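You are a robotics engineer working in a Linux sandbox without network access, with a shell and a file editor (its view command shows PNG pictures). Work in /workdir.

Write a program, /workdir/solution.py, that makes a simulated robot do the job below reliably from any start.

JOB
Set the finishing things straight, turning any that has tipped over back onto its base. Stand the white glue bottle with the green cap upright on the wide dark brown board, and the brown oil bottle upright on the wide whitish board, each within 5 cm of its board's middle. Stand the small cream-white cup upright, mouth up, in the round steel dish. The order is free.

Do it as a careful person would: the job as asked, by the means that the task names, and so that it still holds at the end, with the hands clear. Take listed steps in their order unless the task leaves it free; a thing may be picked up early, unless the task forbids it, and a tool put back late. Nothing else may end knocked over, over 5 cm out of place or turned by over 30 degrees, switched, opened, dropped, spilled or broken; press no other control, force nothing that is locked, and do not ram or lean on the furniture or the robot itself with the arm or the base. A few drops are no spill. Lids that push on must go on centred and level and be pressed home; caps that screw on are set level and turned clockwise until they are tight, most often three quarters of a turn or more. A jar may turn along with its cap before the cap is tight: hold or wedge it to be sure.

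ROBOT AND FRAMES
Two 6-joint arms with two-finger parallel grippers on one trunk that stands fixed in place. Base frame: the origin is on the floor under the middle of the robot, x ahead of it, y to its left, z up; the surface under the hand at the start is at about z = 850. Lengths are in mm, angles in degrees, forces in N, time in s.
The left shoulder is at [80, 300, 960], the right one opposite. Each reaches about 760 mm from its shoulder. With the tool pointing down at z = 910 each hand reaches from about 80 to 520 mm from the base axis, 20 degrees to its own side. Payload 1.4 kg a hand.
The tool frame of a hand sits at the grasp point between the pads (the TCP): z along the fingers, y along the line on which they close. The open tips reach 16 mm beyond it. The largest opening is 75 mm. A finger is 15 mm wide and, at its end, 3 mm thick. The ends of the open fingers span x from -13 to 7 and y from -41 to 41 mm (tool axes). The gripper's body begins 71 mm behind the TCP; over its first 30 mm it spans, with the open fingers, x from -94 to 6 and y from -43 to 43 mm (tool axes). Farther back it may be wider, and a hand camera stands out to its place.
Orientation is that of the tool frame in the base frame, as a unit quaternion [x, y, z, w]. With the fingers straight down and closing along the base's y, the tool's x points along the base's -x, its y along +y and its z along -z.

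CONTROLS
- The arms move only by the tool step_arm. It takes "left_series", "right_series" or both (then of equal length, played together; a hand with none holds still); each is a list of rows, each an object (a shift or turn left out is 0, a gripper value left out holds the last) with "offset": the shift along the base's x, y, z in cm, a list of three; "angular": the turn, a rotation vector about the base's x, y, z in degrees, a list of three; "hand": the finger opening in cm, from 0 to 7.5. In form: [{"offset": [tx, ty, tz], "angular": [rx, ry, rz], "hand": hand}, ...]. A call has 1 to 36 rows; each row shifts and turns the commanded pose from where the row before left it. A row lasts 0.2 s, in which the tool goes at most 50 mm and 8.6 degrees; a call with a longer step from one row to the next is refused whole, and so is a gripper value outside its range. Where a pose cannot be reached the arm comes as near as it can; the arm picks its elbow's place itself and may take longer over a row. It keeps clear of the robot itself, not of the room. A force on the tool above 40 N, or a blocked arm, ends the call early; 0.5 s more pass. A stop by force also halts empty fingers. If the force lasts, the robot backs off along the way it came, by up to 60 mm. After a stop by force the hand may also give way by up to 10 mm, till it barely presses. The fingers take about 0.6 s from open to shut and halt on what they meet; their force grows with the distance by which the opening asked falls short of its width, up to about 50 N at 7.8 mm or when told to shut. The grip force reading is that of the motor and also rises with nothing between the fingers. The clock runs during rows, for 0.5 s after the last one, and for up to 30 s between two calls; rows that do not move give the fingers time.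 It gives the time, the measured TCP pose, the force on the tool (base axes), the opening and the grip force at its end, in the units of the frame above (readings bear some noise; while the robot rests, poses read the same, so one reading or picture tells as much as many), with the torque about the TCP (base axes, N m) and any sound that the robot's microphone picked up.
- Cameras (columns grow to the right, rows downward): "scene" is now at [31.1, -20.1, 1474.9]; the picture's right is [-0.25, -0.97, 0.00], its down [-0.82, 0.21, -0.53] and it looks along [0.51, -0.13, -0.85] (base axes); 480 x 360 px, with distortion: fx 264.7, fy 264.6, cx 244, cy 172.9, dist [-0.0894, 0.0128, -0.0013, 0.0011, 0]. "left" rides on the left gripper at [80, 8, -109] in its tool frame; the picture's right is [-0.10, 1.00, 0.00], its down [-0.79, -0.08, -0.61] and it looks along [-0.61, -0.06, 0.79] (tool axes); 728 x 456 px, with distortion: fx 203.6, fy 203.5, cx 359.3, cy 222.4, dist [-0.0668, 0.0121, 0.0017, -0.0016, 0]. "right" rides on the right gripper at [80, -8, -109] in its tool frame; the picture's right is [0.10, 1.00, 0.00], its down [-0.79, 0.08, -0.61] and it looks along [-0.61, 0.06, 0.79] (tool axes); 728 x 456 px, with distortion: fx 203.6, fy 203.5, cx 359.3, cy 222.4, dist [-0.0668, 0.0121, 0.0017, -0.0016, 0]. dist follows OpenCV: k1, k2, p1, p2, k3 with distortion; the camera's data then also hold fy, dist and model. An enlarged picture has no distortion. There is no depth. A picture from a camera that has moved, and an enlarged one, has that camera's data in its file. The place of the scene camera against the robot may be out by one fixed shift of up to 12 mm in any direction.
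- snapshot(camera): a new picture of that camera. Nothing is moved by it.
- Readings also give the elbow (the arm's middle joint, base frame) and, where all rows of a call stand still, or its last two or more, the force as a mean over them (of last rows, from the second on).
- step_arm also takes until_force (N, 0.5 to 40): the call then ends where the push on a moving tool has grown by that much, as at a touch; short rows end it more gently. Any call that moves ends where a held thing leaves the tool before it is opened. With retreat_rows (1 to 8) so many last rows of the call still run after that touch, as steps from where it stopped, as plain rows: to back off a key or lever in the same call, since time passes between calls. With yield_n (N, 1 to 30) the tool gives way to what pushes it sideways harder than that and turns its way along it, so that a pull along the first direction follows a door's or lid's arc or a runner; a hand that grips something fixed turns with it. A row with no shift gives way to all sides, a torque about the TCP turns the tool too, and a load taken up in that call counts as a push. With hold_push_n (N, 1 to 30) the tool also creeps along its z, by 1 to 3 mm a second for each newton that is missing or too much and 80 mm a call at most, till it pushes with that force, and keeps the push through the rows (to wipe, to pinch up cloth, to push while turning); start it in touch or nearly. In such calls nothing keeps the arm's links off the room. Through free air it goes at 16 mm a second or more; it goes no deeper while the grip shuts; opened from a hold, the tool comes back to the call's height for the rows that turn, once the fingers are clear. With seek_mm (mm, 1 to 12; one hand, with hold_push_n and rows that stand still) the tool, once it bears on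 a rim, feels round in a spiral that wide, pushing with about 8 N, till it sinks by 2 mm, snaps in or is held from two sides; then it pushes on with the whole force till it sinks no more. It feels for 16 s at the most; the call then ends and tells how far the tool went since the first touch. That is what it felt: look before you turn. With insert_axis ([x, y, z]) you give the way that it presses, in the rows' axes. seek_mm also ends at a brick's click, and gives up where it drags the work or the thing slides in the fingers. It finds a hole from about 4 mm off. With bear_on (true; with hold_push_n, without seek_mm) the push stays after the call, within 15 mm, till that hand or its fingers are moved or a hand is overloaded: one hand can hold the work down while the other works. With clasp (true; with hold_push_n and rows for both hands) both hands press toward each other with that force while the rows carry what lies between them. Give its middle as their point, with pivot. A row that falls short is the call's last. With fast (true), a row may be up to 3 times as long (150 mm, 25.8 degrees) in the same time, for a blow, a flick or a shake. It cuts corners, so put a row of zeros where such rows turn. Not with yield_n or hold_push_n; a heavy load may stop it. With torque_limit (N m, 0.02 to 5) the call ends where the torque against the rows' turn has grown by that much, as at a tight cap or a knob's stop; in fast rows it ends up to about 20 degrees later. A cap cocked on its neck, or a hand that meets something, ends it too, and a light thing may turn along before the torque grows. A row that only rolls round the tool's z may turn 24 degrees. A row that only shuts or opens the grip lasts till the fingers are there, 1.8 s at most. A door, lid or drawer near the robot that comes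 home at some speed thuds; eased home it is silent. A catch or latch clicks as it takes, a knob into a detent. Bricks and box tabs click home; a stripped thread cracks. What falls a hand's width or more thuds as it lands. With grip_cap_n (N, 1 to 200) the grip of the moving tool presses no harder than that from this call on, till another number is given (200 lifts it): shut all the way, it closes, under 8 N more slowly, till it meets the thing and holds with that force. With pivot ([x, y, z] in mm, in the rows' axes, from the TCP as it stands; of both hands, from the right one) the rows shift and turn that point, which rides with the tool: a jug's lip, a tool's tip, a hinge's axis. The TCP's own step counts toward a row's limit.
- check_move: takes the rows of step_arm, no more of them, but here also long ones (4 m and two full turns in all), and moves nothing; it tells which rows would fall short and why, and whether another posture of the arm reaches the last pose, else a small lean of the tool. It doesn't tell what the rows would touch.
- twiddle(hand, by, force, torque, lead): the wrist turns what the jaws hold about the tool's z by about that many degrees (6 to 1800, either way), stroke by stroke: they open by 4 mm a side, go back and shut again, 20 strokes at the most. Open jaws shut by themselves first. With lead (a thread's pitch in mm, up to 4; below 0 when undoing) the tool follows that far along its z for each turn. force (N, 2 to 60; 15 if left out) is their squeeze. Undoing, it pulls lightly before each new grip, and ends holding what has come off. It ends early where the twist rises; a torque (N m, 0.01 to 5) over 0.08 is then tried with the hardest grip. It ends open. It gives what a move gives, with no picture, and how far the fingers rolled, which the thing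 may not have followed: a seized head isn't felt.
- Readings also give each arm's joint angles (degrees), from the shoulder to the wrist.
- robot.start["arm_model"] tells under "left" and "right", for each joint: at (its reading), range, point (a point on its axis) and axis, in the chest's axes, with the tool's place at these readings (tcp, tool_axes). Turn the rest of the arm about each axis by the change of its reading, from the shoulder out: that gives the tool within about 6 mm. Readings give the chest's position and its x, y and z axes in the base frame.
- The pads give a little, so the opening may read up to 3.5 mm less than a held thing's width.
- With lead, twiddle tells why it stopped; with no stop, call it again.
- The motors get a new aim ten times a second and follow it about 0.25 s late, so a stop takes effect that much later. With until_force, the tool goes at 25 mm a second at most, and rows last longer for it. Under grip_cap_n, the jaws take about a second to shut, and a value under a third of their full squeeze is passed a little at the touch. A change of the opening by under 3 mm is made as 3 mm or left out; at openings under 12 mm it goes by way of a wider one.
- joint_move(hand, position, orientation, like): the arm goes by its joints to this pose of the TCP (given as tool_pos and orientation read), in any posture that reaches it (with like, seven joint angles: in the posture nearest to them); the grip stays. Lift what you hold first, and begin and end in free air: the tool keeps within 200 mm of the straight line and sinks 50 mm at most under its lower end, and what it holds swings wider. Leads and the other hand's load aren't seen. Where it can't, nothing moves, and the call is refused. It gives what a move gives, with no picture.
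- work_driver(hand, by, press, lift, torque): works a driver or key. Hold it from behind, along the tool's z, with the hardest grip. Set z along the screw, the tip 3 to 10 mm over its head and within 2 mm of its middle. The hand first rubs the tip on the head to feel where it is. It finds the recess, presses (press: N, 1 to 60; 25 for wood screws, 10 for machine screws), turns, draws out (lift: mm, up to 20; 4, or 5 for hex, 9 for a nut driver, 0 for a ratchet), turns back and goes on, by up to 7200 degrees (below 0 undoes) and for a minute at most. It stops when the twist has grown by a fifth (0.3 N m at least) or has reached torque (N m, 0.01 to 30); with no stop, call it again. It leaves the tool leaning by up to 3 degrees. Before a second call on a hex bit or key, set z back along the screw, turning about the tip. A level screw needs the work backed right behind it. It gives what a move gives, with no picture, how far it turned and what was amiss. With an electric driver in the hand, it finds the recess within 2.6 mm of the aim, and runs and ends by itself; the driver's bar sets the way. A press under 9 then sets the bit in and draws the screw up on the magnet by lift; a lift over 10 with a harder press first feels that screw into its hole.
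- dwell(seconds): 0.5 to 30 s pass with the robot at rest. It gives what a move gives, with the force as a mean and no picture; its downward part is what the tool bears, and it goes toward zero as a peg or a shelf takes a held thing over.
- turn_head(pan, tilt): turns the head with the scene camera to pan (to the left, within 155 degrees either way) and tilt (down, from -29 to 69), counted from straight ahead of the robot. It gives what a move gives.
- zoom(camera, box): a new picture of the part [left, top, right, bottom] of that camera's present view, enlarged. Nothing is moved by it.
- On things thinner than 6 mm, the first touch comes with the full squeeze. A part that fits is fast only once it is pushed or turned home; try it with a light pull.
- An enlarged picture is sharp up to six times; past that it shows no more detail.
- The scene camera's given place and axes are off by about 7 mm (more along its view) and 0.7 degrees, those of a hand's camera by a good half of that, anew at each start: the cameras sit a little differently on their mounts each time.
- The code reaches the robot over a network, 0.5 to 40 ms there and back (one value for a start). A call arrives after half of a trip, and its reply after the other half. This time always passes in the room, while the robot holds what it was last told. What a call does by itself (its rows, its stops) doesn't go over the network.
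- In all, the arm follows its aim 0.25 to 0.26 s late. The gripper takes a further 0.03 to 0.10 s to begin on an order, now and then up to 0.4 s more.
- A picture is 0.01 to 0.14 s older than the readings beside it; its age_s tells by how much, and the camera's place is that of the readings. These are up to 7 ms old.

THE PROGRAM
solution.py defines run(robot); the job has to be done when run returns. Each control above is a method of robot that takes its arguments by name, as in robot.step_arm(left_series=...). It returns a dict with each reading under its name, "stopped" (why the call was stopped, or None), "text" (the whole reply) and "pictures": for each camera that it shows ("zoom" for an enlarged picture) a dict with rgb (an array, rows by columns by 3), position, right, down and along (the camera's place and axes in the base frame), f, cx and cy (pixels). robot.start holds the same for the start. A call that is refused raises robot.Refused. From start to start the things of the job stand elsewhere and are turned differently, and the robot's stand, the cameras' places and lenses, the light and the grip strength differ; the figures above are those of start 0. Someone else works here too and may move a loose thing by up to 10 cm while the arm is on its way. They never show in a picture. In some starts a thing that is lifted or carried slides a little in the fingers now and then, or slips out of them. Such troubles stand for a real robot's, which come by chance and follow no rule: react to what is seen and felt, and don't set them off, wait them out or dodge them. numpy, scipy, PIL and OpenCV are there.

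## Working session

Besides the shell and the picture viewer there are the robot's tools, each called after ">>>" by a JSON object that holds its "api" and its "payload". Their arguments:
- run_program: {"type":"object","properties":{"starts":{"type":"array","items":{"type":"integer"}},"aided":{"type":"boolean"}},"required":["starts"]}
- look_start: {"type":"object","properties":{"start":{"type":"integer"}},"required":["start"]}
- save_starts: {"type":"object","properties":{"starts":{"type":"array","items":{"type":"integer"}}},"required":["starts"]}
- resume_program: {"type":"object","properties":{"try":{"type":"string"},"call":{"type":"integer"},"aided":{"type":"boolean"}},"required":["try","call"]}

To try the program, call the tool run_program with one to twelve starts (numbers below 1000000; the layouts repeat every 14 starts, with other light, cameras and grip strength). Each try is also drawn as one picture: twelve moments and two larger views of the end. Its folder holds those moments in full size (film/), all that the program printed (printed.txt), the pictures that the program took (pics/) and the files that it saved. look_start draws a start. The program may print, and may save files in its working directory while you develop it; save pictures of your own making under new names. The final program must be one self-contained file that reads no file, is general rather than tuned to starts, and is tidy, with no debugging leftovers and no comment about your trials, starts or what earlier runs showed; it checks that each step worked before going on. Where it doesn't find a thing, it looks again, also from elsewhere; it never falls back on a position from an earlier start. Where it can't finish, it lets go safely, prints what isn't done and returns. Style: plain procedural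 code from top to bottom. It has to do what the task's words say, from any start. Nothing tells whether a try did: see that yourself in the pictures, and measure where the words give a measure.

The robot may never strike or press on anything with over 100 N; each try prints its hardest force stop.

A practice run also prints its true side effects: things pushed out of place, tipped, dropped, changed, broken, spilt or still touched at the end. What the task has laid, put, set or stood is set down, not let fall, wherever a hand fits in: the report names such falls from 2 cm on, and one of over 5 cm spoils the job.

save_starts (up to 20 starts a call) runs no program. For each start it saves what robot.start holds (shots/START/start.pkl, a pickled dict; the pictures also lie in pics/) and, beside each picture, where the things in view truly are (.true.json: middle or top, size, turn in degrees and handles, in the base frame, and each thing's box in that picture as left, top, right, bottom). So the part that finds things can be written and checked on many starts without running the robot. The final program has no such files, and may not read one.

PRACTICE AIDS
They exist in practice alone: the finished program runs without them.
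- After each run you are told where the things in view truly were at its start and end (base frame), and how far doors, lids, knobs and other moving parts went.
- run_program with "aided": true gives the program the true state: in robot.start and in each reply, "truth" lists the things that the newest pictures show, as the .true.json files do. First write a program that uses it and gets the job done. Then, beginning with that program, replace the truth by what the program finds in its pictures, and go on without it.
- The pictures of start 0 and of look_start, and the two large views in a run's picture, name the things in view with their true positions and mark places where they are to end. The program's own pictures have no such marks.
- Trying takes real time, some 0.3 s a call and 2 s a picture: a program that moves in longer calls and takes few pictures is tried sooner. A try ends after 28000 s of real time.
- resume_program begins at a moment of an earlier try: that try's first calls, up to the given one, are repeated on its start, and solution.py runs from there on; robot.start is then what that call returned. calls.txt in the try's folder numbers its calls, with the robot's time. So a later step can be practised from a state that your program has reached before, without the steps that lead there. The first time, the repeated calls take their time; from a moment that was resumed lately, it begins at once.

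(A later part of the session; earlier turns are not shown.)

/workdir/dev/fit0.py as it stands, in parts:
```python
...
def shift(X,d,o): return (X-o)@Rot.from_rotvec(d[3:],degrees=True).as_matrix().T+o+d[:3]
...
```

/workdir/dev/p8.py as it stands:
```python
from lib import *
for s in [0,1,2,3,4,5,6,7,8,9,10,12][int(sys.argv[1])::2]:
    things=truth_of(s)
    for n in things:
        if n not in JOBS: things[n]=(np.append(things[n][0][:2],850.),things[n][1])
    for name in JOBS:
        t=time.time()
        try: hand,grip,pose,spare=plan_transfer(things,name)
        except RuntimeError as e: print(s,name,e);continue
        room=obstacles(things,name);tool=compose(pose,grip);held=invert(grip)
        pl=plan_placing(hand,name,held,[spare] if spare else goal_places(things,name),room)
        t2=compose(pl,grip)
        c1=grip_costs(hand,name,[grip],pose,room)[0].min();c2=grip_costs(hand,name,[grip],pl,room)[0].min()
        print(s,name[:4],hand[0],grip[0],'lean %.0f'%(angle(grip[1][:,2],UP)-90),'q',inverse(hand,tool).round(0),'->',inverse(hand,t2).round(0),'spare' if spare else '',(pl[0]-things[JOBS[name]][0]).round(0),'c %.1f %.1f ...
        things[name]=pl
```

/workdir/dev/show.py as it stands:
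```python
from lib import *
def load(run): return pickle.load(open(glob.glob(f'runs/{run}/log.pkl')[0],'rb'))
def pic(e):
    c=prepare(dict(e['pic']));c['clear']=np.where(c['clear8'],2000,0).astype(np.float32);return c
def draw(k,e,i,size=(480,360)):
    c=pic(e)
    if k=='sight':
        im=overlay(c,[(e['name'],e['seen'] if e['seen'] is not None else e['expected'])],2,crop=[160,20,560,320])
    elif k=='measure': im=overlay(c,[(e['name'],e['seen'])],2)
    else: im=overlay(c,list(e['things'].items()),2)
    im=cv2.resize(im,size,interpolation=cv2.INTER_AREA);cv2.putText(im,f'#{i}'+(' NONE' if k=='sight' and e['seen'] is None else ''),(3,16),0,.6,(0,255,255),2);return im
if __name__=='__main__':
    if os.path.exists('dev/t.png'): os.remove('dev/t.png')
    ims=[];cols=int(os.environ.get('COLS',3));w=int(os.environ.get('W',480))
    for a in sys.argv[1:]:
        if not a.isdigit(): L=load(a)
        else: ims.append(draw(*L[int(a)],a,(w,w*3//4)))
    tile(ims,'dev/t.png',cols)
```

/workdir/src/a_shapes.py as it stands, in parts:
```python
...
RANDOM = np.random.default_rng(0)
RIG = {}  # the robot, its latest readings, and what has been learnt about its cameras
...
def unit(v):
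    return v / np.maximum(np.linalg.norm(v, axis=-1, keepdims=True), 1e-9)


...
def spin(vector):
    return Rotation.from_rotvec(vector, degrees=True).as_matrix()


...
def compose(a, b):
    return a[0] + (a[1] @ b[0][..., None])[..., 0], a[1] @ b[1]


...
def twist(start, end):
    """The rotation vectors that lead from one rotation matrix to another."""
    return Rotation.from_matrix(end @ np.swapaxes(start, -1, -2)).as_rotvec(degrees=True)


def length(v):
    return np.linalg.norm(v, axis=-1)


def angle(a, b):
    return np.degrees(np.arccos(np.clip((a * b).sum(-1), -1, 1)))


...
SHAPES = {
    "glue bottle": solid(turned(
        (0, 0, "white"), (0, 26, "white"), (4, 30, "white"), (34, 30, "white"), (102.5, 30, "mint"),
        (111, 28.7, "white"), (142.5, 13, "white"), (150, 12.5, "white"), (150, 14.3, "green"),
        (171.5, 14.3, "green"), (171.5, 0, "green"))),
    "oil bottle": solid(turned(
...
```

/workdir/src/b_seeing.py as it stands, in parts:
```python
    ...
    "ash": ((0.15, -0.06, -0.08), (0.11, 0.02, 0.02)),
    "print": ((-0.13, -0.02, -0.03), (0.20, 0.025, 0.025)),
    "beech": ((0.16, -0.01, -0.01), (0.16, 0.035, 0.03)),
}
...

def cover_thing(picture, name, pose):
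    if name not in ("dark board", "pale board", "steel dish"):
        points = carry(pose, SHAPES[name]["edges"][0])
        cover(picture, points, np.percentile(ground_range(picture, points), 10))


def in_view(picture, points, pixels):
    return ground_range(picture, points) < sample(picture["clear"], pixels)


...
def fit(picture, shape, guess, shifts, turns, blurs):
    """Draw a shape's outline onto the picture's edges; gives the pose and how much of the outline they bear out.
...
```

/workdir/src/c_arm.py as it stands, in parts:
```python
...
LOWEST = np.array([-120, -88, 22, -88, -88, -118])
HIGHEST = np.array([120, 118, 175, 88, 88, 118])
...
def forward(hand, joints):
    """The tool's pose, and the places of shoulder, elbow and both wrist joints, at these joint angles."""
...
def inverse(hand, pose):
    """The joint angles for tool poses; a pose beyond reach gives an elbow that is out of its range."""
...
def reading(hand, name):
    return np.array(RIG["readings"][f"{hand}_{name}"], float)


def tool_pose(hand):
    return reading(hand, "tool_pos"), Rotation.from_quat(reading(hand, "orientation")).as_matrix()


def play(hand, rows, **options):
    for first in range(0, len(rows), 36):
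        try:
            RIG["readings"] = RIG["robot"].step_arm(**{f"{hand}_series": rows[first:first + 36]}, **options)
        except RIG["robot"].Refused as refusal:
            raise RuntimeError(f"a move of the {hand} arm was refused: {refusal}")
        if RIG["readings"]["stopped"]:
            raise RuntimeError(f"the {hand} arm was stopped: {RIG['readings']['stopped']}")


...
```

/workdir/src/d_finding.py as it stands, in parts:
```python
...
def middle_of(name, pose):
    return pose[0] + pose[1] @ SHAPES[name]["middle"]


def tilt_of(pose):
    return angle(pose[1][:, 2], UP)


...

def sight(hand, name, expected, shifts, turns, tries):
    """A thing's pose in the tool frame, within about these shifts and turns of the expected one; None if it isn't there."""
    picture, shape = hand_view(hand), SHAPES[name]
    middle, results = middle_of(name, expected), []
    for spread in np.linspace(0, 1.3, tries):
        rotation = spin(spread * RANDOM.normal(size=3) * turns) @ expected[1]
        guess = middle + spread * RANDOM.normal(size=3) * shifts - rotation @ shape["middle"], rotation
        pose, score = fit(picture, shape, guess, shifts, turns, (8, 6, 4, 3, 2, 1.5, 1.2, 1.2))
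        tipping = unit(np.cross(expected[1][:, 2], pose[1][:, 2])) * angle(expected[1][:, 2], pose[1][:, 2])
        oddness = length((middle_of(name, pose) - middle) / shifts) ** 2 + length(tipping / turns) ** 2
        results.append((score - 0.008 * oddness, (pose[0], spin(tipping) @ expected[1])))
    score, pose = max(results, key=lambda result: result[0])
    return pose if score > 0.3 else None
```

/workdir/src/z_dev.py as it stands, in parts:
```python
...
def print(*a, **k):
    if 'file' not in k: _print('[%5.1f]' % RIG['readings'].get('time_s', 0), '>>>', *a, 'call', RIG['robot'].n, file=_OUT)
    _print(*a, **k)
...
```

```bash
cd /workdir && sed -n 20,50p runs/005_start2/dev.txt | cut -c1-250; export OMP_NUM_THREADS=1 OPENBLAS_NUM_THREADS=1; (python dev/p8.py 0 > /tmp/a.txt &  python dev/p8.py 1 > /tmp/b.txt; wait); cat /tmp/a.txt /tmp/b.txt | sort -n -s -k1,1
```

```text
[ 15.7]   measure #8 stamp [520.2 167.6 889. ] axis [0.0, 0.0, 1.0] err [ 5.2 -2.4 -0. ] ttilt 0
[ 15.7] look #9 missing [] 9.1s
[ 15.7] head shift [0.  0.  2.6] {'oil bo': [5.0, -2.0, 2.0], 'glue b': [6.0, -7.0, 1.0], 'cup': [5.0, -3.0, 1.0], 'steel ': [7.0, -5.0, 0.0], 'dark b': [6.0, -3.0, 0.0], 'pale b': [5.0, -3.0, 0.0], 'tape r': [6.0, -3.0, 0.0], 'tape m': [5.0, -3.0, 0
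[ 15.7] PLAN oil bottle left [  5.   0. 100.] lean 18 q [-16.  20. 118. -30.   1.   0.]   0.8s call 22
[ 27.1]   path to [514.4 169.1 970.1] margin 13 top 1015 0.4s
[ 33.9] look #10 missing [] 0.1s
[ 33.9]   sight #11 oil bottle sc 0.51 d [17.8  5.  21.7] rot [-0.9  0.8  2.5] world [584.5 153.  921.9] tilt 2.7 err [ 20.5  -2.  -22.1] ttilt 0 open 75.0
[ 39.8]   settle [-1.7  0.5 -0.3] -> [ 0.2 -0.2 -0.9] [0.2 0.  0. ] F [ 2.1 -0.5  0.6]
[ 39.8]   sight #12 oil bottle sc 0.54 d [ 0.3 -0.6 -5.8] rot [ 0.2  2.6 -0.6] world [579.  153.9 923.5] tilt 3.9 err [ 15.   -1.1 -20.5] ttilt 0 open 75.0
[ 42.2]   settle [-3.4 -0.3 -0.8] -> [-0.6 -0.2 -1.4] [ 0.2  0.2 -0.1] F [-3.2  1.2  0.6]
[ 42.2]   sight #13 oil bottle sc 0.56 d [ 1.2  2.3 -5. ] rot [ 0.   0.9 -0.1] world [574.7 157.6 924.3] tilt 4.6 err [ 10.7   2.6 -19.7] ttilt 0 open 75.0
[ 43.7]   settle [-0.3 -1.4  0.2] -> [-0.3 -1.4  0.2] [-0.1 -0.2 -0.2] F [-6.5  1.  -0.6]
[ 46.6]   sight #14 oil bottle sc 0.43 d [-2.2 -0.5 -0.7] rot [-0.2  0.4  0.7] world [574.8 157.  926.6] tilt 5.3 err [ 10.8   4.  -17.4] ttilt 0 open 61.2
[ 49.1] >>> oil bottle: the left hand is 33 mm off its aim call 39
[ 52.1]   path to [ 240.  500. 1010.] margin -1 top 1010 0.3s
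[ 60.9]   search oil bottle 1.15 next 0.60 [565.8 157.2 945.7] tilt 0 1.2s
[ 60.9]   measure #15 oil bottle [564.3 156.3 945.8] axis [0.0, 0.0, 1.0] err [8.3 0.3 1.8] ttilt 0
[ 60.9] look #16 missing [] 1.4s
[ 60.9] PLAN oil bottle left [  5.   0. 100.] lean 18 q [-15.  19. 119. -30.   3.   1.]   0.8s call 45
[ 64.3]   path to [510.3 173.9 970.1] margin 13 top 1009 0.4s
[ 70.7]   search stamp 0.44 next 0.44 [365.   39.2 889. ] tilt 0 1.2s
[ 70.7] look #17 missing [] 1.4s
[ 70.7]   sight #18 oil bottle sc 0.70 d [25.   1.8  7.2] rot [-0.7  4.7  2.1] world [564.  157.9 919.7] tilt 5.1 err [  8.    1.9 -24.3] ttilt 0 open 75.0
[ 74.8]   settle [-1.4  0.6 -1.2] -> [0.6 0.1 0.1] [ 0.1 -0.  -0.1] F [-2.7  1.1  0.9]
[ 74.8]   sight #19 oil bottle sc 0.65 d [-1.  -0.5  0. ] rot [ 0.   0.7 -0.1] world [564.2 157.3 920.7] tilt 5.7 err [  8.2   1.3 -23.3] ttilt 0 open 75.0
[ 77.5]   settle [-1.1  0.4 -1.9] -> [-0.3 -0.1 -0.8] [0.3 0.1 0.2] F [-4.3  1.7  0. ]
[ 77.5]   sight #20 oil bottle sc 0.51 d [-0.8  1.  -2.3] rot [-0.   0.7  0.1] world [562.8 158.7 922.3] tilt 6.4 err [  6.8   2.7 -21.7] ttilt 0 open 75.0
[ 78.9]   settle [-0.   0.1  1.2] -> [-0.   0.1  1.2] [-0.2 -0.3 -0.1] F [-7.3  1.7  0.5]
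[ 81.8]   sight #21 oil bottle sc 0.43 d [-5.6 -0.6  1.8] rot [-0.2 -1.3  0.8] world [566.3 156.8 926.7] tilt 5.6 err [ 10.3   2.8 -17.3] ttilt 1 open 61.5
[ 84.2] >>> oil bottle: the left hand is 33 mm off its aim call 59
[ 84.2]   !! call 60 None | left hand out of reach, approached as far as the arm can: row 1 (row 1: the arm can't take that pose from this posture; short by 0.0 mm and 5.0 degrees) left joints allow a turn about the tool's z of: [110.0, -120.0]
0 oil  l [  5.   0. 100.] lean 18 q [-24.  14. 127. -32.  -1.  -0.] -> [ -8.  20. 113. -25.  -0.  -0.]  [ 0.  0. 20.] c 0.0 0.0 1.0s
0 glue r [ 5.  0. 86.] lean 18 q [-14.   4. 131.  41. -18.  94.] -> [18. 52. 62. -6.  3.  1.]  [ 0.  0. 22.] c 2.0 0.1 4.6s
0 cup r [  0.  -40.5  34. ] lean 71 q [ 38.   9. 127. -12.  10.  -9.] -> [-18.  40.  68.  58. -13.  -8.]  [-6.  8. 14.] c 0.0 0.8 0.4s
1 oil  l [  5.   0. 100.] lean 18 q [-16.  19. 119. -30.  -1.  -0.] -> [ -1.  18. 116. -26.  -1.  -0.]  [ 0.  0. 20.] c 0.0 0.0 0.9s
1 glue r [ 5.  0. 86.] lean 6 q [  2.  16. 113.  48.  -5. 102.] -> [ 25.  70.  38. -12. -12.  -1.]  [ -4. -30.  22.] c 2.1 0.9 4.0s
1 cup r [  0.  -40.5  34. ] lean 71 q [ 39.  23. 109.  -7.  11.  -8.] -> [-2. 42. 67. 53. -2. 30.]  [ 4.  9. 14.] c 0.0 0.5 0.4s
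2 oil  l [  5.   0. 100.] lean 18 q [-16.  19. 119. -30.  -1.  -0.] -> [ -7.  40.  81. -13.   0.   0.]  [ 0.  0. 20.] c 0.0 0.0 1.0s
2 glue r [ 5.  0. 86.] lean 6 q [-2. 36. 82. 59. -7. 90.] -> [ 21.  70.  39. -13.  -9.  -1.]  [-21.  -2.  22.] c 2.3 0.4 1.1s
2 cup r [  0.  -40.5  34. ] lean 58 q [ 37.  22. 118. -25.   1. -23.] -> [-1. 49. 58. 42. -2. 18.]  [-2. 10. 14.] c 0.0 0.6 0.3s
3 oil  l [  5.   0. 100.] lean 18 q [-16.  19. 119. -30.  -1.  -0.] -> [ -2.  40.  81. -13.  -2.  -1.]  [ 0.  0. 20.] c 0.0 0.0 0.9s
3 glue r [ 5.  0. 86.] lean 12 q [ -5.  37.  83.  58. -13.  88.] -> [ 21.  61.  51.  -9. -23.  -5.]  [ 0.  0. 22.] c 2.4 0.1 6.8s
3 cup r [  0.  -40.5  34. ] lean 58 q [ 37.  22. 118. -25.   1. -23.] -> [ 2. 46. 61. 46. 18. 53.]  [10.  2. 14.] c 0.0 0.7 0.3s
4 oil  l [  5.   0. 100.] lean 18 q [-19.  10. 131. -33.  -4.  -1.] -> [  0.  29. 100. -20.   0.   0.]  [ 0.  0. 20.] c 0.0 0.0 0.9s
4 glue r [ 5.  0. 86.] lean 12 q [ -5.  27.  99.  52. -13.  87.] -> [ 23.  48.  75. -20. -22.  -5.]  [ 0.  0. 22.] c 2.5 0.1 10.5s
4 cup r [  0.  -40.5  34. ] lean 71 q [ 44.  16. 116.  -5.  13. -12.] -> [-10.  46.  59.  57.  -5.  22.]  [ 3.  7. 14.] c 0.0 0.7 0.4s
5 oil  l [  5.   0. 100.] lean 18 q [-19.  10. 131. -33.  -4.  -1.] -> [  7.  12. 123. -27.  -0.  -0.]  [ 0.  0. 20.] c 0.0 0.0 0.8s
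5 glue r [ 5.  0. 86.] lean 18 q [ -1.   5. 130.  41. -17.  99.] -> [ 23.  49.  68.  -8. -21.  -7.]  [ 0.  0. 22.] c 2.1 0.1 10.4s
5 cup r [  0.  -40.5  34. ] lean 71 q [ 44.  16. 116.  -5.  13. -12.] -> [ 3. 26. 92. 47. 10. 70.]  [10.  2. 14.] c 0.0 0.8 0.4s
6 oil  l [  5.   0. 100.] lean 18 q [-18.  31. 101. -24.   4.   1.] -> [ -4.  38.  85. -15.   3.   1.]  [ 0.  0. 20.] c 0.0 0.0 0.9s
6 glue r [ 5.  0. 86.] lean 6 q [-8. 43. 73. 56. -8. 84.] -> [ 19.  70.  39. -13. -11.  -1.]  [ 0.  0. 22.] c 2.9 0.8 1.6s
6 cup r [  0.  -40.5  34. ] lean 44 q [ 23.  27. 116. -32. -26. -39.] -> [-5. 54. 55. 26. -6. 10.]  [ 0.  8. 14.] c 0.3 0.7 0.2s
7 oil  l [  5.   0. 100.] lean 18 q [-16.  19. 119. -30.  -1.  -0.] -> [  2.  39.  83. -14.   2.   1.]  [ 0.  0. 20.] c 0.0 0.0 0.9s
7 glue r [ 5.  0. 56.] lean 18 q [ -3.  44.  73.  68. -19.  89.] -> [ 21.  66.  42.   0. -15.  -5.]  [ -0. -10.  22.] c 8.2 0.4 8.5s
7 cup r [  0.  -40.5  34. ] lean 58 q [ 37.  22. 118. -25.   1. -23.] -> [ -6.  48.  58.  46. -16.  -7.]  [-6.  8. 14.] c 0.0 0.6 0.4s
8 oil  l [  5.   0. 100.] lean 18 q [-16.  19. 119. -30.  -1.  -0.] -> [ -3.  35.  90. -17.  -3.  -1.]  [ 0.  0. 20.] c 0.0 0.0 0.9s
8 glue r [ 5.  0. 96.] lean 12 q [ -6.  37.  82.  59. -13.  86.] -> [ 21.  61.  49.  -7. -23.  -5.]  [ 0.  0. 22.] c 4.3 0.1 7.0s
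8 cup r [  0.  -40.5  34. ] lean 58 q [ 37.  22. 118. -25.   1. -23.] -> [ -3.  49.  57.  44. -11.   3.]  [-5.  9. 14.] c 0.0 0.6 0.3s
9 oil  l [  5.   0. 100.] lean 18 q [-18.  31. 101. -24.   4.   1.] -> [-3. 52. 60. -4.  4.  1.]  [ 0.  0. 20.] c 0.0 0.0 0.7s
9 glue r [ 5.  0. 86.] lean 6 q [-8. 43. 73. 56. -8. 84.] -> [ 13.  67.  45. -15. -32.  -4.]  [ 0.  0. 22.] c 3.7 0.7 2.8s
9 cup r [  0.  -40.5  34. ] lean 44 q [ 23.  27. 116. -32. -26. -39.] -> [-11.  51.  59.  26. -15.  -0.]  [-5.  9. 14.] c 0.3 0.7 0.2s
10 oil  l [  5.   0. 100.] lean 18 q [-24.  14. 127. -32.  -1.  -0.] -> [ -8.  13. 122. -27.  -0.  -0.]  [ 0.  0. 20.] c 0.0 0.0 1.1s
10 glue r [ 5.  0. 86.] lean 12 q [-13.  23. 105.  45. -14.  79.] -> [ 10.  60.  53.  -8. -34.  -8.]  [ 0.  0. 22.] c 4.7 0.4 3.6s
10 cup r [  0.  -40.5  34. ] lean 71 q [ 38.   9. 127. -12.  10.  -9.] -> [-10.  38.  73.  51.   5.  51.]  [ 9.  4. 14.] c 0.0 0.6 0.4s
12 oil  l [  5.   0. 100.] lean 18 q [-24.  14. 127. -32.  -1.  -0.] -> [ -8.  25. 106. -23.  -0.  -0.]  [ 0.  0. 20.] c 0.0 0.0 0.9s
12 glue r [ 5.  0. 86.] lean 12 q [-13.  29.  96.  55. -13.  79.] -> [ 20.  45.  81. -23. -17.  -4.]  [ 0.  0. 22.] c 3.4 0.1 9.7s
12 cup r [  0.  -40.5  34. ] lean 71 q [ 38.   9. 127. -12.  10.  -9.] -> [-18.  43.  64.  56.  -7.  15.]  [ 1. 10. 14.] c 0.0 0.6 0.4s
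```

```bash
cd /workdir && cp -r src src_v1 && python - <<'E'
import re
p='src/c_arm.py'; s=open(p).read()
s=s[:s.index('def play(hand')]+'''def joints_of(hand):
    return inverse(hand, tool_pose(hand))


def play(hand, rows):
    for first in range(0, len(rows), 36):
        try:
            RIG["readings"] = RIG["robot"].step_arm(**{f"{hand}_series": rows[first:first + 36]})
        except RIG["robot"].Refused as refusal:
            raise RuntimeError(f"a move of the {hand} arm was refused: {refusal}")
        if RIG["readings"]["stopped"]:
            RIG["aims"][hand] = joints_of(hand)
            raise RuntimeError(f"the {hand} arm was stopped: {RIG['readings']['stopped']}")


def steer(hand, aims, pace):
    """Lead the motors' aim along these joint angles at about pace mm a row, easing in and out."""
    aims = np.vstack([RIG["aims"][hand], np.clip(aims, LOWEST, HIGHEST)])
    (places, rotations), _ = forward(hand, aims)
    efforts = np.maximum(length(np.diff(places, axis=0)), 5 * length(twist(rotations[:-1], rotations[1:])))
    progress = np.append(0, np.cumsum(efforts / pace + 1e-6))
    marks = progress[-1] * (1 - np.cos(np.linspace(0, np.pi, int(progress[-1]) + 3))) / 2
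    (places, rotations), _ = forward(hand, np.transpose([np.interp(marks, progress, joint) for joint in aims.T]))
    steps = zip(np.diff(places, axis=0) / 10, twist(rotations[:-1], rotations[1:]))
    RIG["aims"][hand] = aims[-1]
    play(hand, [{"offset": shift.tolist(), "angular": turning.tolist()} for shift, turning in steps] + [{}])


def follow(hand, path, pace=18):
    """Run along a finely divided path of joint angles, keeping the lead that the soft joints need over it."""
    catching_up = np.linspace(0, path[0] - joints_of(hand), len(path))
    steer(hand, RIG["aims"][hand] + path - path[0] + catching_up, pace)


def glide(hand, target, pace=8):
    """Move the tool in a straight line from where it is read to the target."""
    start, shares = tool_pose(hand), np.linspace(0, 1, 12)[:, None]
    line = start[0] + shares * (target[0] - start[0]), spin(shares * twist(start[1], target[1])) @ start[1]
    follow(hand, inverse(hand, line), pace)


def reach(hand, target, within=1.5, tries=5):
    """Glide to the target, and work off what the soft joints leave of that move."""
    for _ in range(tries):
        if length(target[0] - tool_pose(hand)[0]) > within or length(twist(target[1], tool_pose(hand)[1])) > within:
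            glide(hand, target)


def relax(hand):
    """Let the arm neither push nor pull."""
    steer(hand, np.linspace(RIG["aims"][hand], joints_of(hand), 5), 5)


def set_fingers(hand, opening):
    """Move the fingers gently to this opening."""
    now = reading(hand, "opening")
    widths = np.linspace(now, opening, int(abs(opening - now) / 10) + 2)[1:]
    play(hand, [{"hand": float(width / 10)} for width in widths] + [{}] * 2)


def gripping(hand):
    return reading(hand, "grasp_force") > 8 and reading(hand, "opening") > 2
'''
open(p,'w').write(s)

p='src/b_seeing.py'; s=open(p).read()
a=s.index('def cover_thing'); b=s.index('def in_view')
s=s[:a]+s[b:]
s=s.replace('"print": ((-0.13, -0.02, -0.03), (0.20, 0.025, 0.025))','"print": ((-0.27, -0.02, -0.03), (0.17, 0.025, 0.025))').replace('"beech": ((0.16, -0.01, -0.01), (0.16, 0.035, 0.03))','"beech": ((0.08, -0.01, -0.01), (0.17, 0.035, 0.03))')
open(p,'w').write(s)
E
cat dev/q2.py | head -40; python - <<'E'
import pickle
L=pickle.load(open('/workdir/runs/005_start0/log.pkl','rb'))
for i in (0,8): print(L[i][0],L[i][1]['pic']['rgb'].shape,{k:v for k,v in L[i][1]['pic'].items() if k not in('rgb','clear8')})
E
```

```text
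from show import *
def selfloc(picture,tool,things,tries=14):
    eye=dict(position=carry(tool,picture['position'][None])[0])
    P,D=(np.concatenate(x) for x in zip(*[outline(eye,SHAPES[n],p) for n,p in things.items()]))
    facing=eye['position']-P
    wrist=tool[0]-tool[1]@WRIST_TO_TOOL
    scene={'edges':(P,D,facing,facing,np.ones(len(P),bool)),'triangles':np.empty((0,3,3)),'middle':wrist}
    res=[]
    for sp in np.linspace(0,1.2,tries):
        R=spin(sp*3*RANDOM.normal(size=3))@tool[1]
        g=invert((wrist+sp*6*RANDOM.normal(size=3)+R@WRIST_TO_TOOL,R))
        res.append(fit(picture,scene,g,10,4,(6,5,4,3,2,1.5,1.2,1.2)))
    res.sort(key=lambda r:-r[1])
    return [(invert(p),s) for p,s in res],scene
for run in sys.argv[1:]:
    L=load(run)
    for i,(k,e) in enumerate(L):
        if k=='look': things=e['things'];tr=e['truth']
        if k=='sight' and e['seen'] is not None:
            c=pic(e);name=e['name']
            cover(c,carry(e['seen'],SHAPES[name]['skin']),0)
            th={n:p for n,p in things.items() if n!=name}
            off=np.mean([middle_of(n,p)-tr[n]['centre'] for n,p in th.items() if n in('tape roll','tape measure','dark board','pale board','steel dish') and n in tr],0)*[1,1,0]
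            t=time.time();res,scene=selfloc(c,e['tool'],th);tool,sc=res[0]
            w=compose(tool,e['seen']);w0=compose(e['tool'],e['seen'])
            agree=sum(length(r[0][0]-tool[0])<4 for r in res)
            nxt=max([r[1] for r in res if length(r[0][0]-tool[0])>8]+[0])
            tc=e['truth'][0]+off+(1.8*w[1][:,2] if 'bottle' in name else 0)
            print(i,name[:4],'sc %.2f next %.2f agree %d'%(sc,nxt,agree),'err',middle_of(name,w0)-tc,'->',middle_of(name,w)-tc,'tilt %.1f -> %.1f true %d'%(tilt_of(w0),tilt_of(w),e['truth'][1]),'dq',inverse(e['hand'],tool)-inverse(e['hand'],e['tool']),'%.1fs'%(time.time()-t))
measure (358, 480, 3) {'position': array([  44. ,    0. , 1486.7]), 'right': array([-7.e-04, -1.e+00,  0.e+00]), 'down': array([-7.659e-01,  6.000e-04, -6.430e-01]), 'along': array([ 6.430e-01, -5.000e-04, -7.659e-01]), 'f': 1262.7, 'cx': 437.6, 'cy': 233.0, 'age_s': 0.027}
look (358, 480, 3) {'position': array([  44. ,    0. , 1486.7]), 'right': array([-8.e-04, -1.e+00,  0.e+00]), 'down': array([-7.659e-01,  6.000e-04, -6.429e-01]), 'along': array([ 6.429e-01, -5.000e-04, -7.659e-01]), 'f': 287.6, 'cx': 240.4, 'cy': 175.9, 'age_s': 0.045}
```

```bash
cd /workdir && export OMP_NUM_THREADS=1 OPENBLAS_NUM_THREADS=1 && COLS=4 W=400 python dev/show.py 005_start0 12 14 15 41 52 55 57 59 005_start2 11 18 21 51
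```

```text
(no output)
```

View /workdir/dev/t.png

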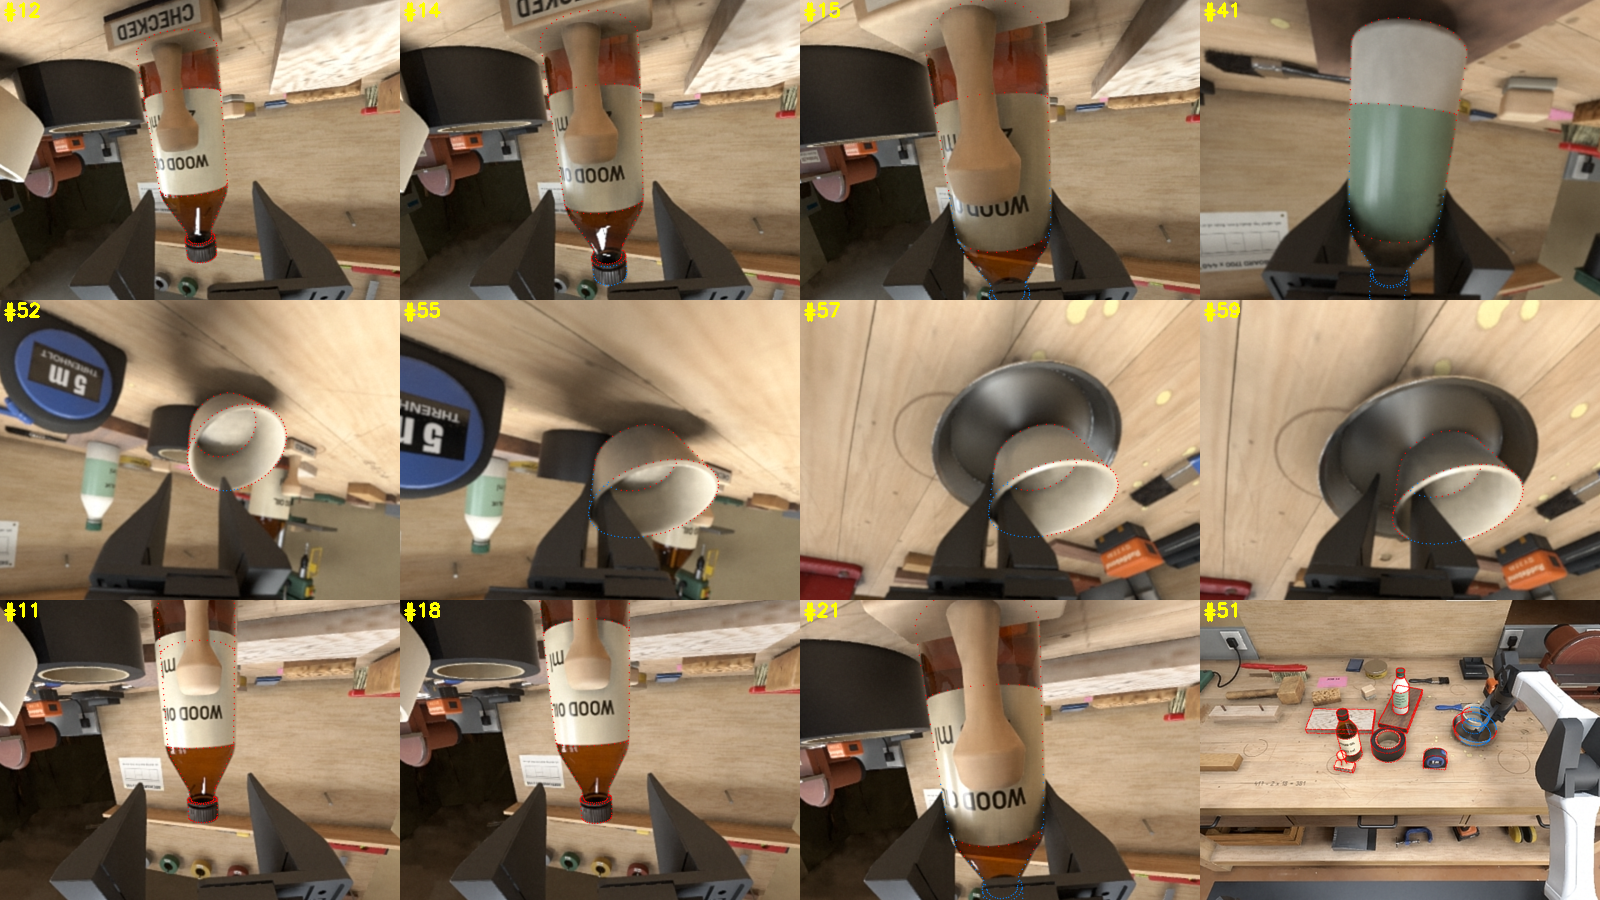

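```bash
cd /workdir && export OMP_NUM_THREADS=1 OPENBLAS_NUM_THREADS=1 && python - <<'E'
p='src/d_finding.py'; s=open(p).read()
s=s[:s.index('def sight(')]+'''def sight(picture, name, expected, shifts, turns, tries):
    """A thing's pose in a hand's picture, within about these shifts and turns of the expected one, and its score.

    Half of the tries start round the expected pose, the others round the best one so far.
    """
    shape, best, most = SHAPES[name], expected, -np.inf
    for attempt in range(tries):
        around, spread = (expected, 2.6 * attempt / tries) if attempt < tries / 2 else (best, 0.6)
        rotation = spin(spread * RANDOM.normal(size=3) * turns) @ around[1]
        place = middle_of(name, around) + spread * RANDOM.normal(size=3) * shifts - rotation @ shape["middle"]
        pose, score = fit(picture, shape, (place, rotation), shifts, turns, (8, 6, 4, 3, 2, 1.5, 1.2, 1.2))
        tipping = unit(np.cross(expected[1][:, 2], pose[1][:, 2])) * angle(expected[1][:, 2], pose[1][:, 2])
        shift = middle_of(name, pose) - middle_of(name, expected)
        score -= 0.008 * (length(shift / shifts) ** 2 + length(tipping / turns) ** 2)
        if score > most:
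            best, most = (pose[0], spin(tipping) @ expected[1]), score
    return best, most
'''
open(p,'w').write(s)
E
cat > dev/r1.py <<'E'
from show import *
for run in sys.argv[1:]:
    L=load(run)
    for i,(k,e) in enumerate(L):
        if k=='sight' and e['args'][2]==40:
            c=pic(e);name=e['name'];out=[]
            t=time.time()
            for rep in range(4):
                p,sc=sight(c,name,e['expected'],14,14 if name=='cup' else 5,60)
                w=compose(e['tool'],p)
                out.append('%.2f %s %.0f'%(sc,(middle_of(name,w)-e['truth'][0]).round().astype(int),tilt_of(w)))
            print(run,i,name[:4],' | '.join(out),'%.1fs'%((time.time()-t)/4))
E
python dev/r1.py 005_start0 > /tmp/a.txt & python dev/r1.py 005_start2 > /tmp/b.txt; wait; cat /tmp/a.txt /tmp/b.txt
```

```text
005_start0 12 oil  0.61 [ 1 -3  5] 2 | 0.61 [ 1 -3  5] 2 | 0.61 [ 1 -3  5] 2 | 0.60 [ 1 -3  5] 2 0.7s
005_start0 20 oil  0.63 [ 1 -2  6] 2 | 0.63 [ 2 -2  6] 2 | 0.63 [ 1 -2  5] 2 | 0.63 [ 0 -2  5] 2 0.7s
005_start0 28 oil  0.61 [ 2 -3  6] 2 | 0.61 [ 2 -3  6] 2 | 0.61 [ 2 -3  6] 2 | 0.61 [ 2 -3  6] 2 0.7s
005_start0 36 glue 0.70 [ 0 -4  0] 90 | 0.69 [ 0 -4  0] 90 | 0.69 [ 0 -4  0] 90 | 0.69 [ 0 -4  0] 90 0.6s
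005_start0 47 cup 0.56 [1 9 9] 48 | 0.55 [ 1 10  7] 46 | 0.54 [ 2 12  7] 49 | 0.53 [ 2 11  7] 48 0.5s
005_start0 52 cup 0.61 [-3  7 16] 49 | 0.61 [-3  7 16] 49 | 0.61 [-3  7 16] 49 | 0.61 [-3  7 16] 49 0.5s
005_start2 11 oil  0.64 [  8   1 -25] 5 | 0.40 [ 39  -7 -11] 5 | 0.64 [  9   1 -25] 5 | 0.64 [  9   1 -25] 5 0.7s
005_start2 18 oil  0.66 [  8   2 -24] 5 | 0.68 [  8   2 -24] 5 | 0.68 [  8   2 -24] 5 | 0.44 [ 30 -11 -19] 3 0.7s
005_start2 25 oil  0.59 [ 10   2 -25] 5 | 0.46 [ 30  -7 -20] 2 | 0.67 [  8   3 -25] 6 | 0.47 [ 26  -6 -21] 1 0.7s
005_start2 34 glue 0.69 [-6  2 -4] 90 | 0.69 [-6  2 -4] 90 | 0.69 [-6  2 -4] 90 | 0.69 [-6  1 -4] 90 0.7s
005_start2 45 cup 0.63 [ 6 -5 -8] 46 | 0.63 [ 6 -5 -8] 46 | 0.63 [ 6 -5 -8] 46 | 0.63 [ 6 -5 -8] 46 0.5s
```

```bash
cd /workdir && export OMP_NUM_THREADS=1 OPENBLAS_NUM_THREADS=1 && cat > dev/r1.py <<'E'
from show import *
def sightB(picture, name, expected, shifts, turns, tries):
    shape, best, most = SHAPES[name], expected, -np.inf
    for attempt in range(tries):
        around, spread = (expected, 2.6 * attempt / tries) if attempt < tries / 2 else (best, 0.5)
        rotation = spin(spread * RANDOM.normal(size=3) * turns) @ around[1]
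        middle=middle_of(name, around)
        ray=unit(middle-picture['position'])
        place = middle + (spread * RANDOM.normal(size=3)+ray*RANDOM.normal()) * shifts - rotation @ shape["middle"]
        pose, score = fit(picture, shape, (place, rotation), shifts, turns, (8, 6, 4, 3, 2, 1.5, 1.2, 1.2))
        tipping = unit(np.cross(expected[1][:, 2], pose[1][:, 2])) * angle(expected[1][:, 2], pose[1][:, 2])
        shift = middle_of(name, pose) - middle_of(name, expected)
        score -= 0.008 * (length(shift / shifts) ** 2 + length(tipping / turns) ** 2)
        if score > most:
            best, most = (pose[0], spin(tipping) @ expected[1]), score
    return best, most
def sightC(picture, name, expected, shifts, turns, tries):
    shape, best, most = SHAPES[name], expected, -np.inf
    for attempt in range(tries):
        around, spread = (expected, 2.6 * attempt / tries) if attempt < tries / 2 else (best, 0.6)
        rotation = spin(spread * RANDOM.normal(size=3) * turns) @ around[1]
        middle=middle_of(name, around)
        place = middle + (spread * RANDOM.normal(size=3)) * shifts - rotation @ shape["middle"]
        pose, score = fit(picture, shape, (place, rotation), shifts, turns, (16,12,8, 6, 4, 3, 2, 1.5, 1.2, 1.2)[2*(attempt%3):])
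        tipping = unit(np.cross(expected[1][:, 2], pose[1][:, 2])) * angle(expected[1][:, 2], pose[1][:, 2])
        shift = middle_of(name, pose) - middle_of(name, expected)
        score -= 0.008 * (length(shift / shifts) ** 2 + length(tipping / turns) ** 2)
        if score > most:
            best, most = (pose[0], spin(tipping) @ expected[1]), score
    return best, most
L=load('005_start2')
for i in map(int,sys.argv[1:]):
    e=L[i][1];c=pic(e);name=e['name']
    for f,n in ((sight,60),(sightB,60),(sightC,60),(sight,160),(sightB,160)):
        r=[f(c,name,e['expected'],14,5,n)[1] for rep in range(12)]
        print(i,f.__name__,n,np.round(np.sort(r)*100).astype(int))
E
python dev/r1.py 11 18 > /tmp/a.txt & python dev/r1.py 25 > /tmp/b.txt; wait; cat /tmp/a.txt /tmp/b.txt
```

```text
11 sight 60 [36 38 40 46 47 64 64 64 64 64 65 65]
11 sightB 60 [42 43 63 64 64 64 64 64 64 64 64 65]
11 sightC 60 [41 42 43 44 47 64 64 64 64 64 65 65]
11 sight 160 [64 64 64 64 64 64 64 64 65 65 65 65]
11 sightB 160 [64 64 65 65 65 65 65 65 65 65 65 65]
18 sight 60 [42 42 42 59 61 67 67 67 67 67 68 68]
18 sightB 60 [38 42 44 67 67 67 67 67 68 68 68 68]
18 sightC 60 [42 47 49 67 67 67 67 67 67 67 67 68]
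18 sight 160 [45 67 67 68 68 68 68 68 68 68 68 68]
18 sightB 160 [67 67 67 67 67 68 68 68 68 68 68 68]
25 sight 60 [40 42 43 46 47 47 47 52 59 67 67 67]
25 sightB 60 [41 42 48 67 67 67 67 67 67 67 67 67]
25 sightC 60 [40 42 42 42 42 46 49 64 67 67 67 68]
25 sight 160 [54 66 67 67 67 67 67 67 67 67 68 68]
25 sightB 160 [67 67 67 67 67 67 67 67 67 68 68 68]
```

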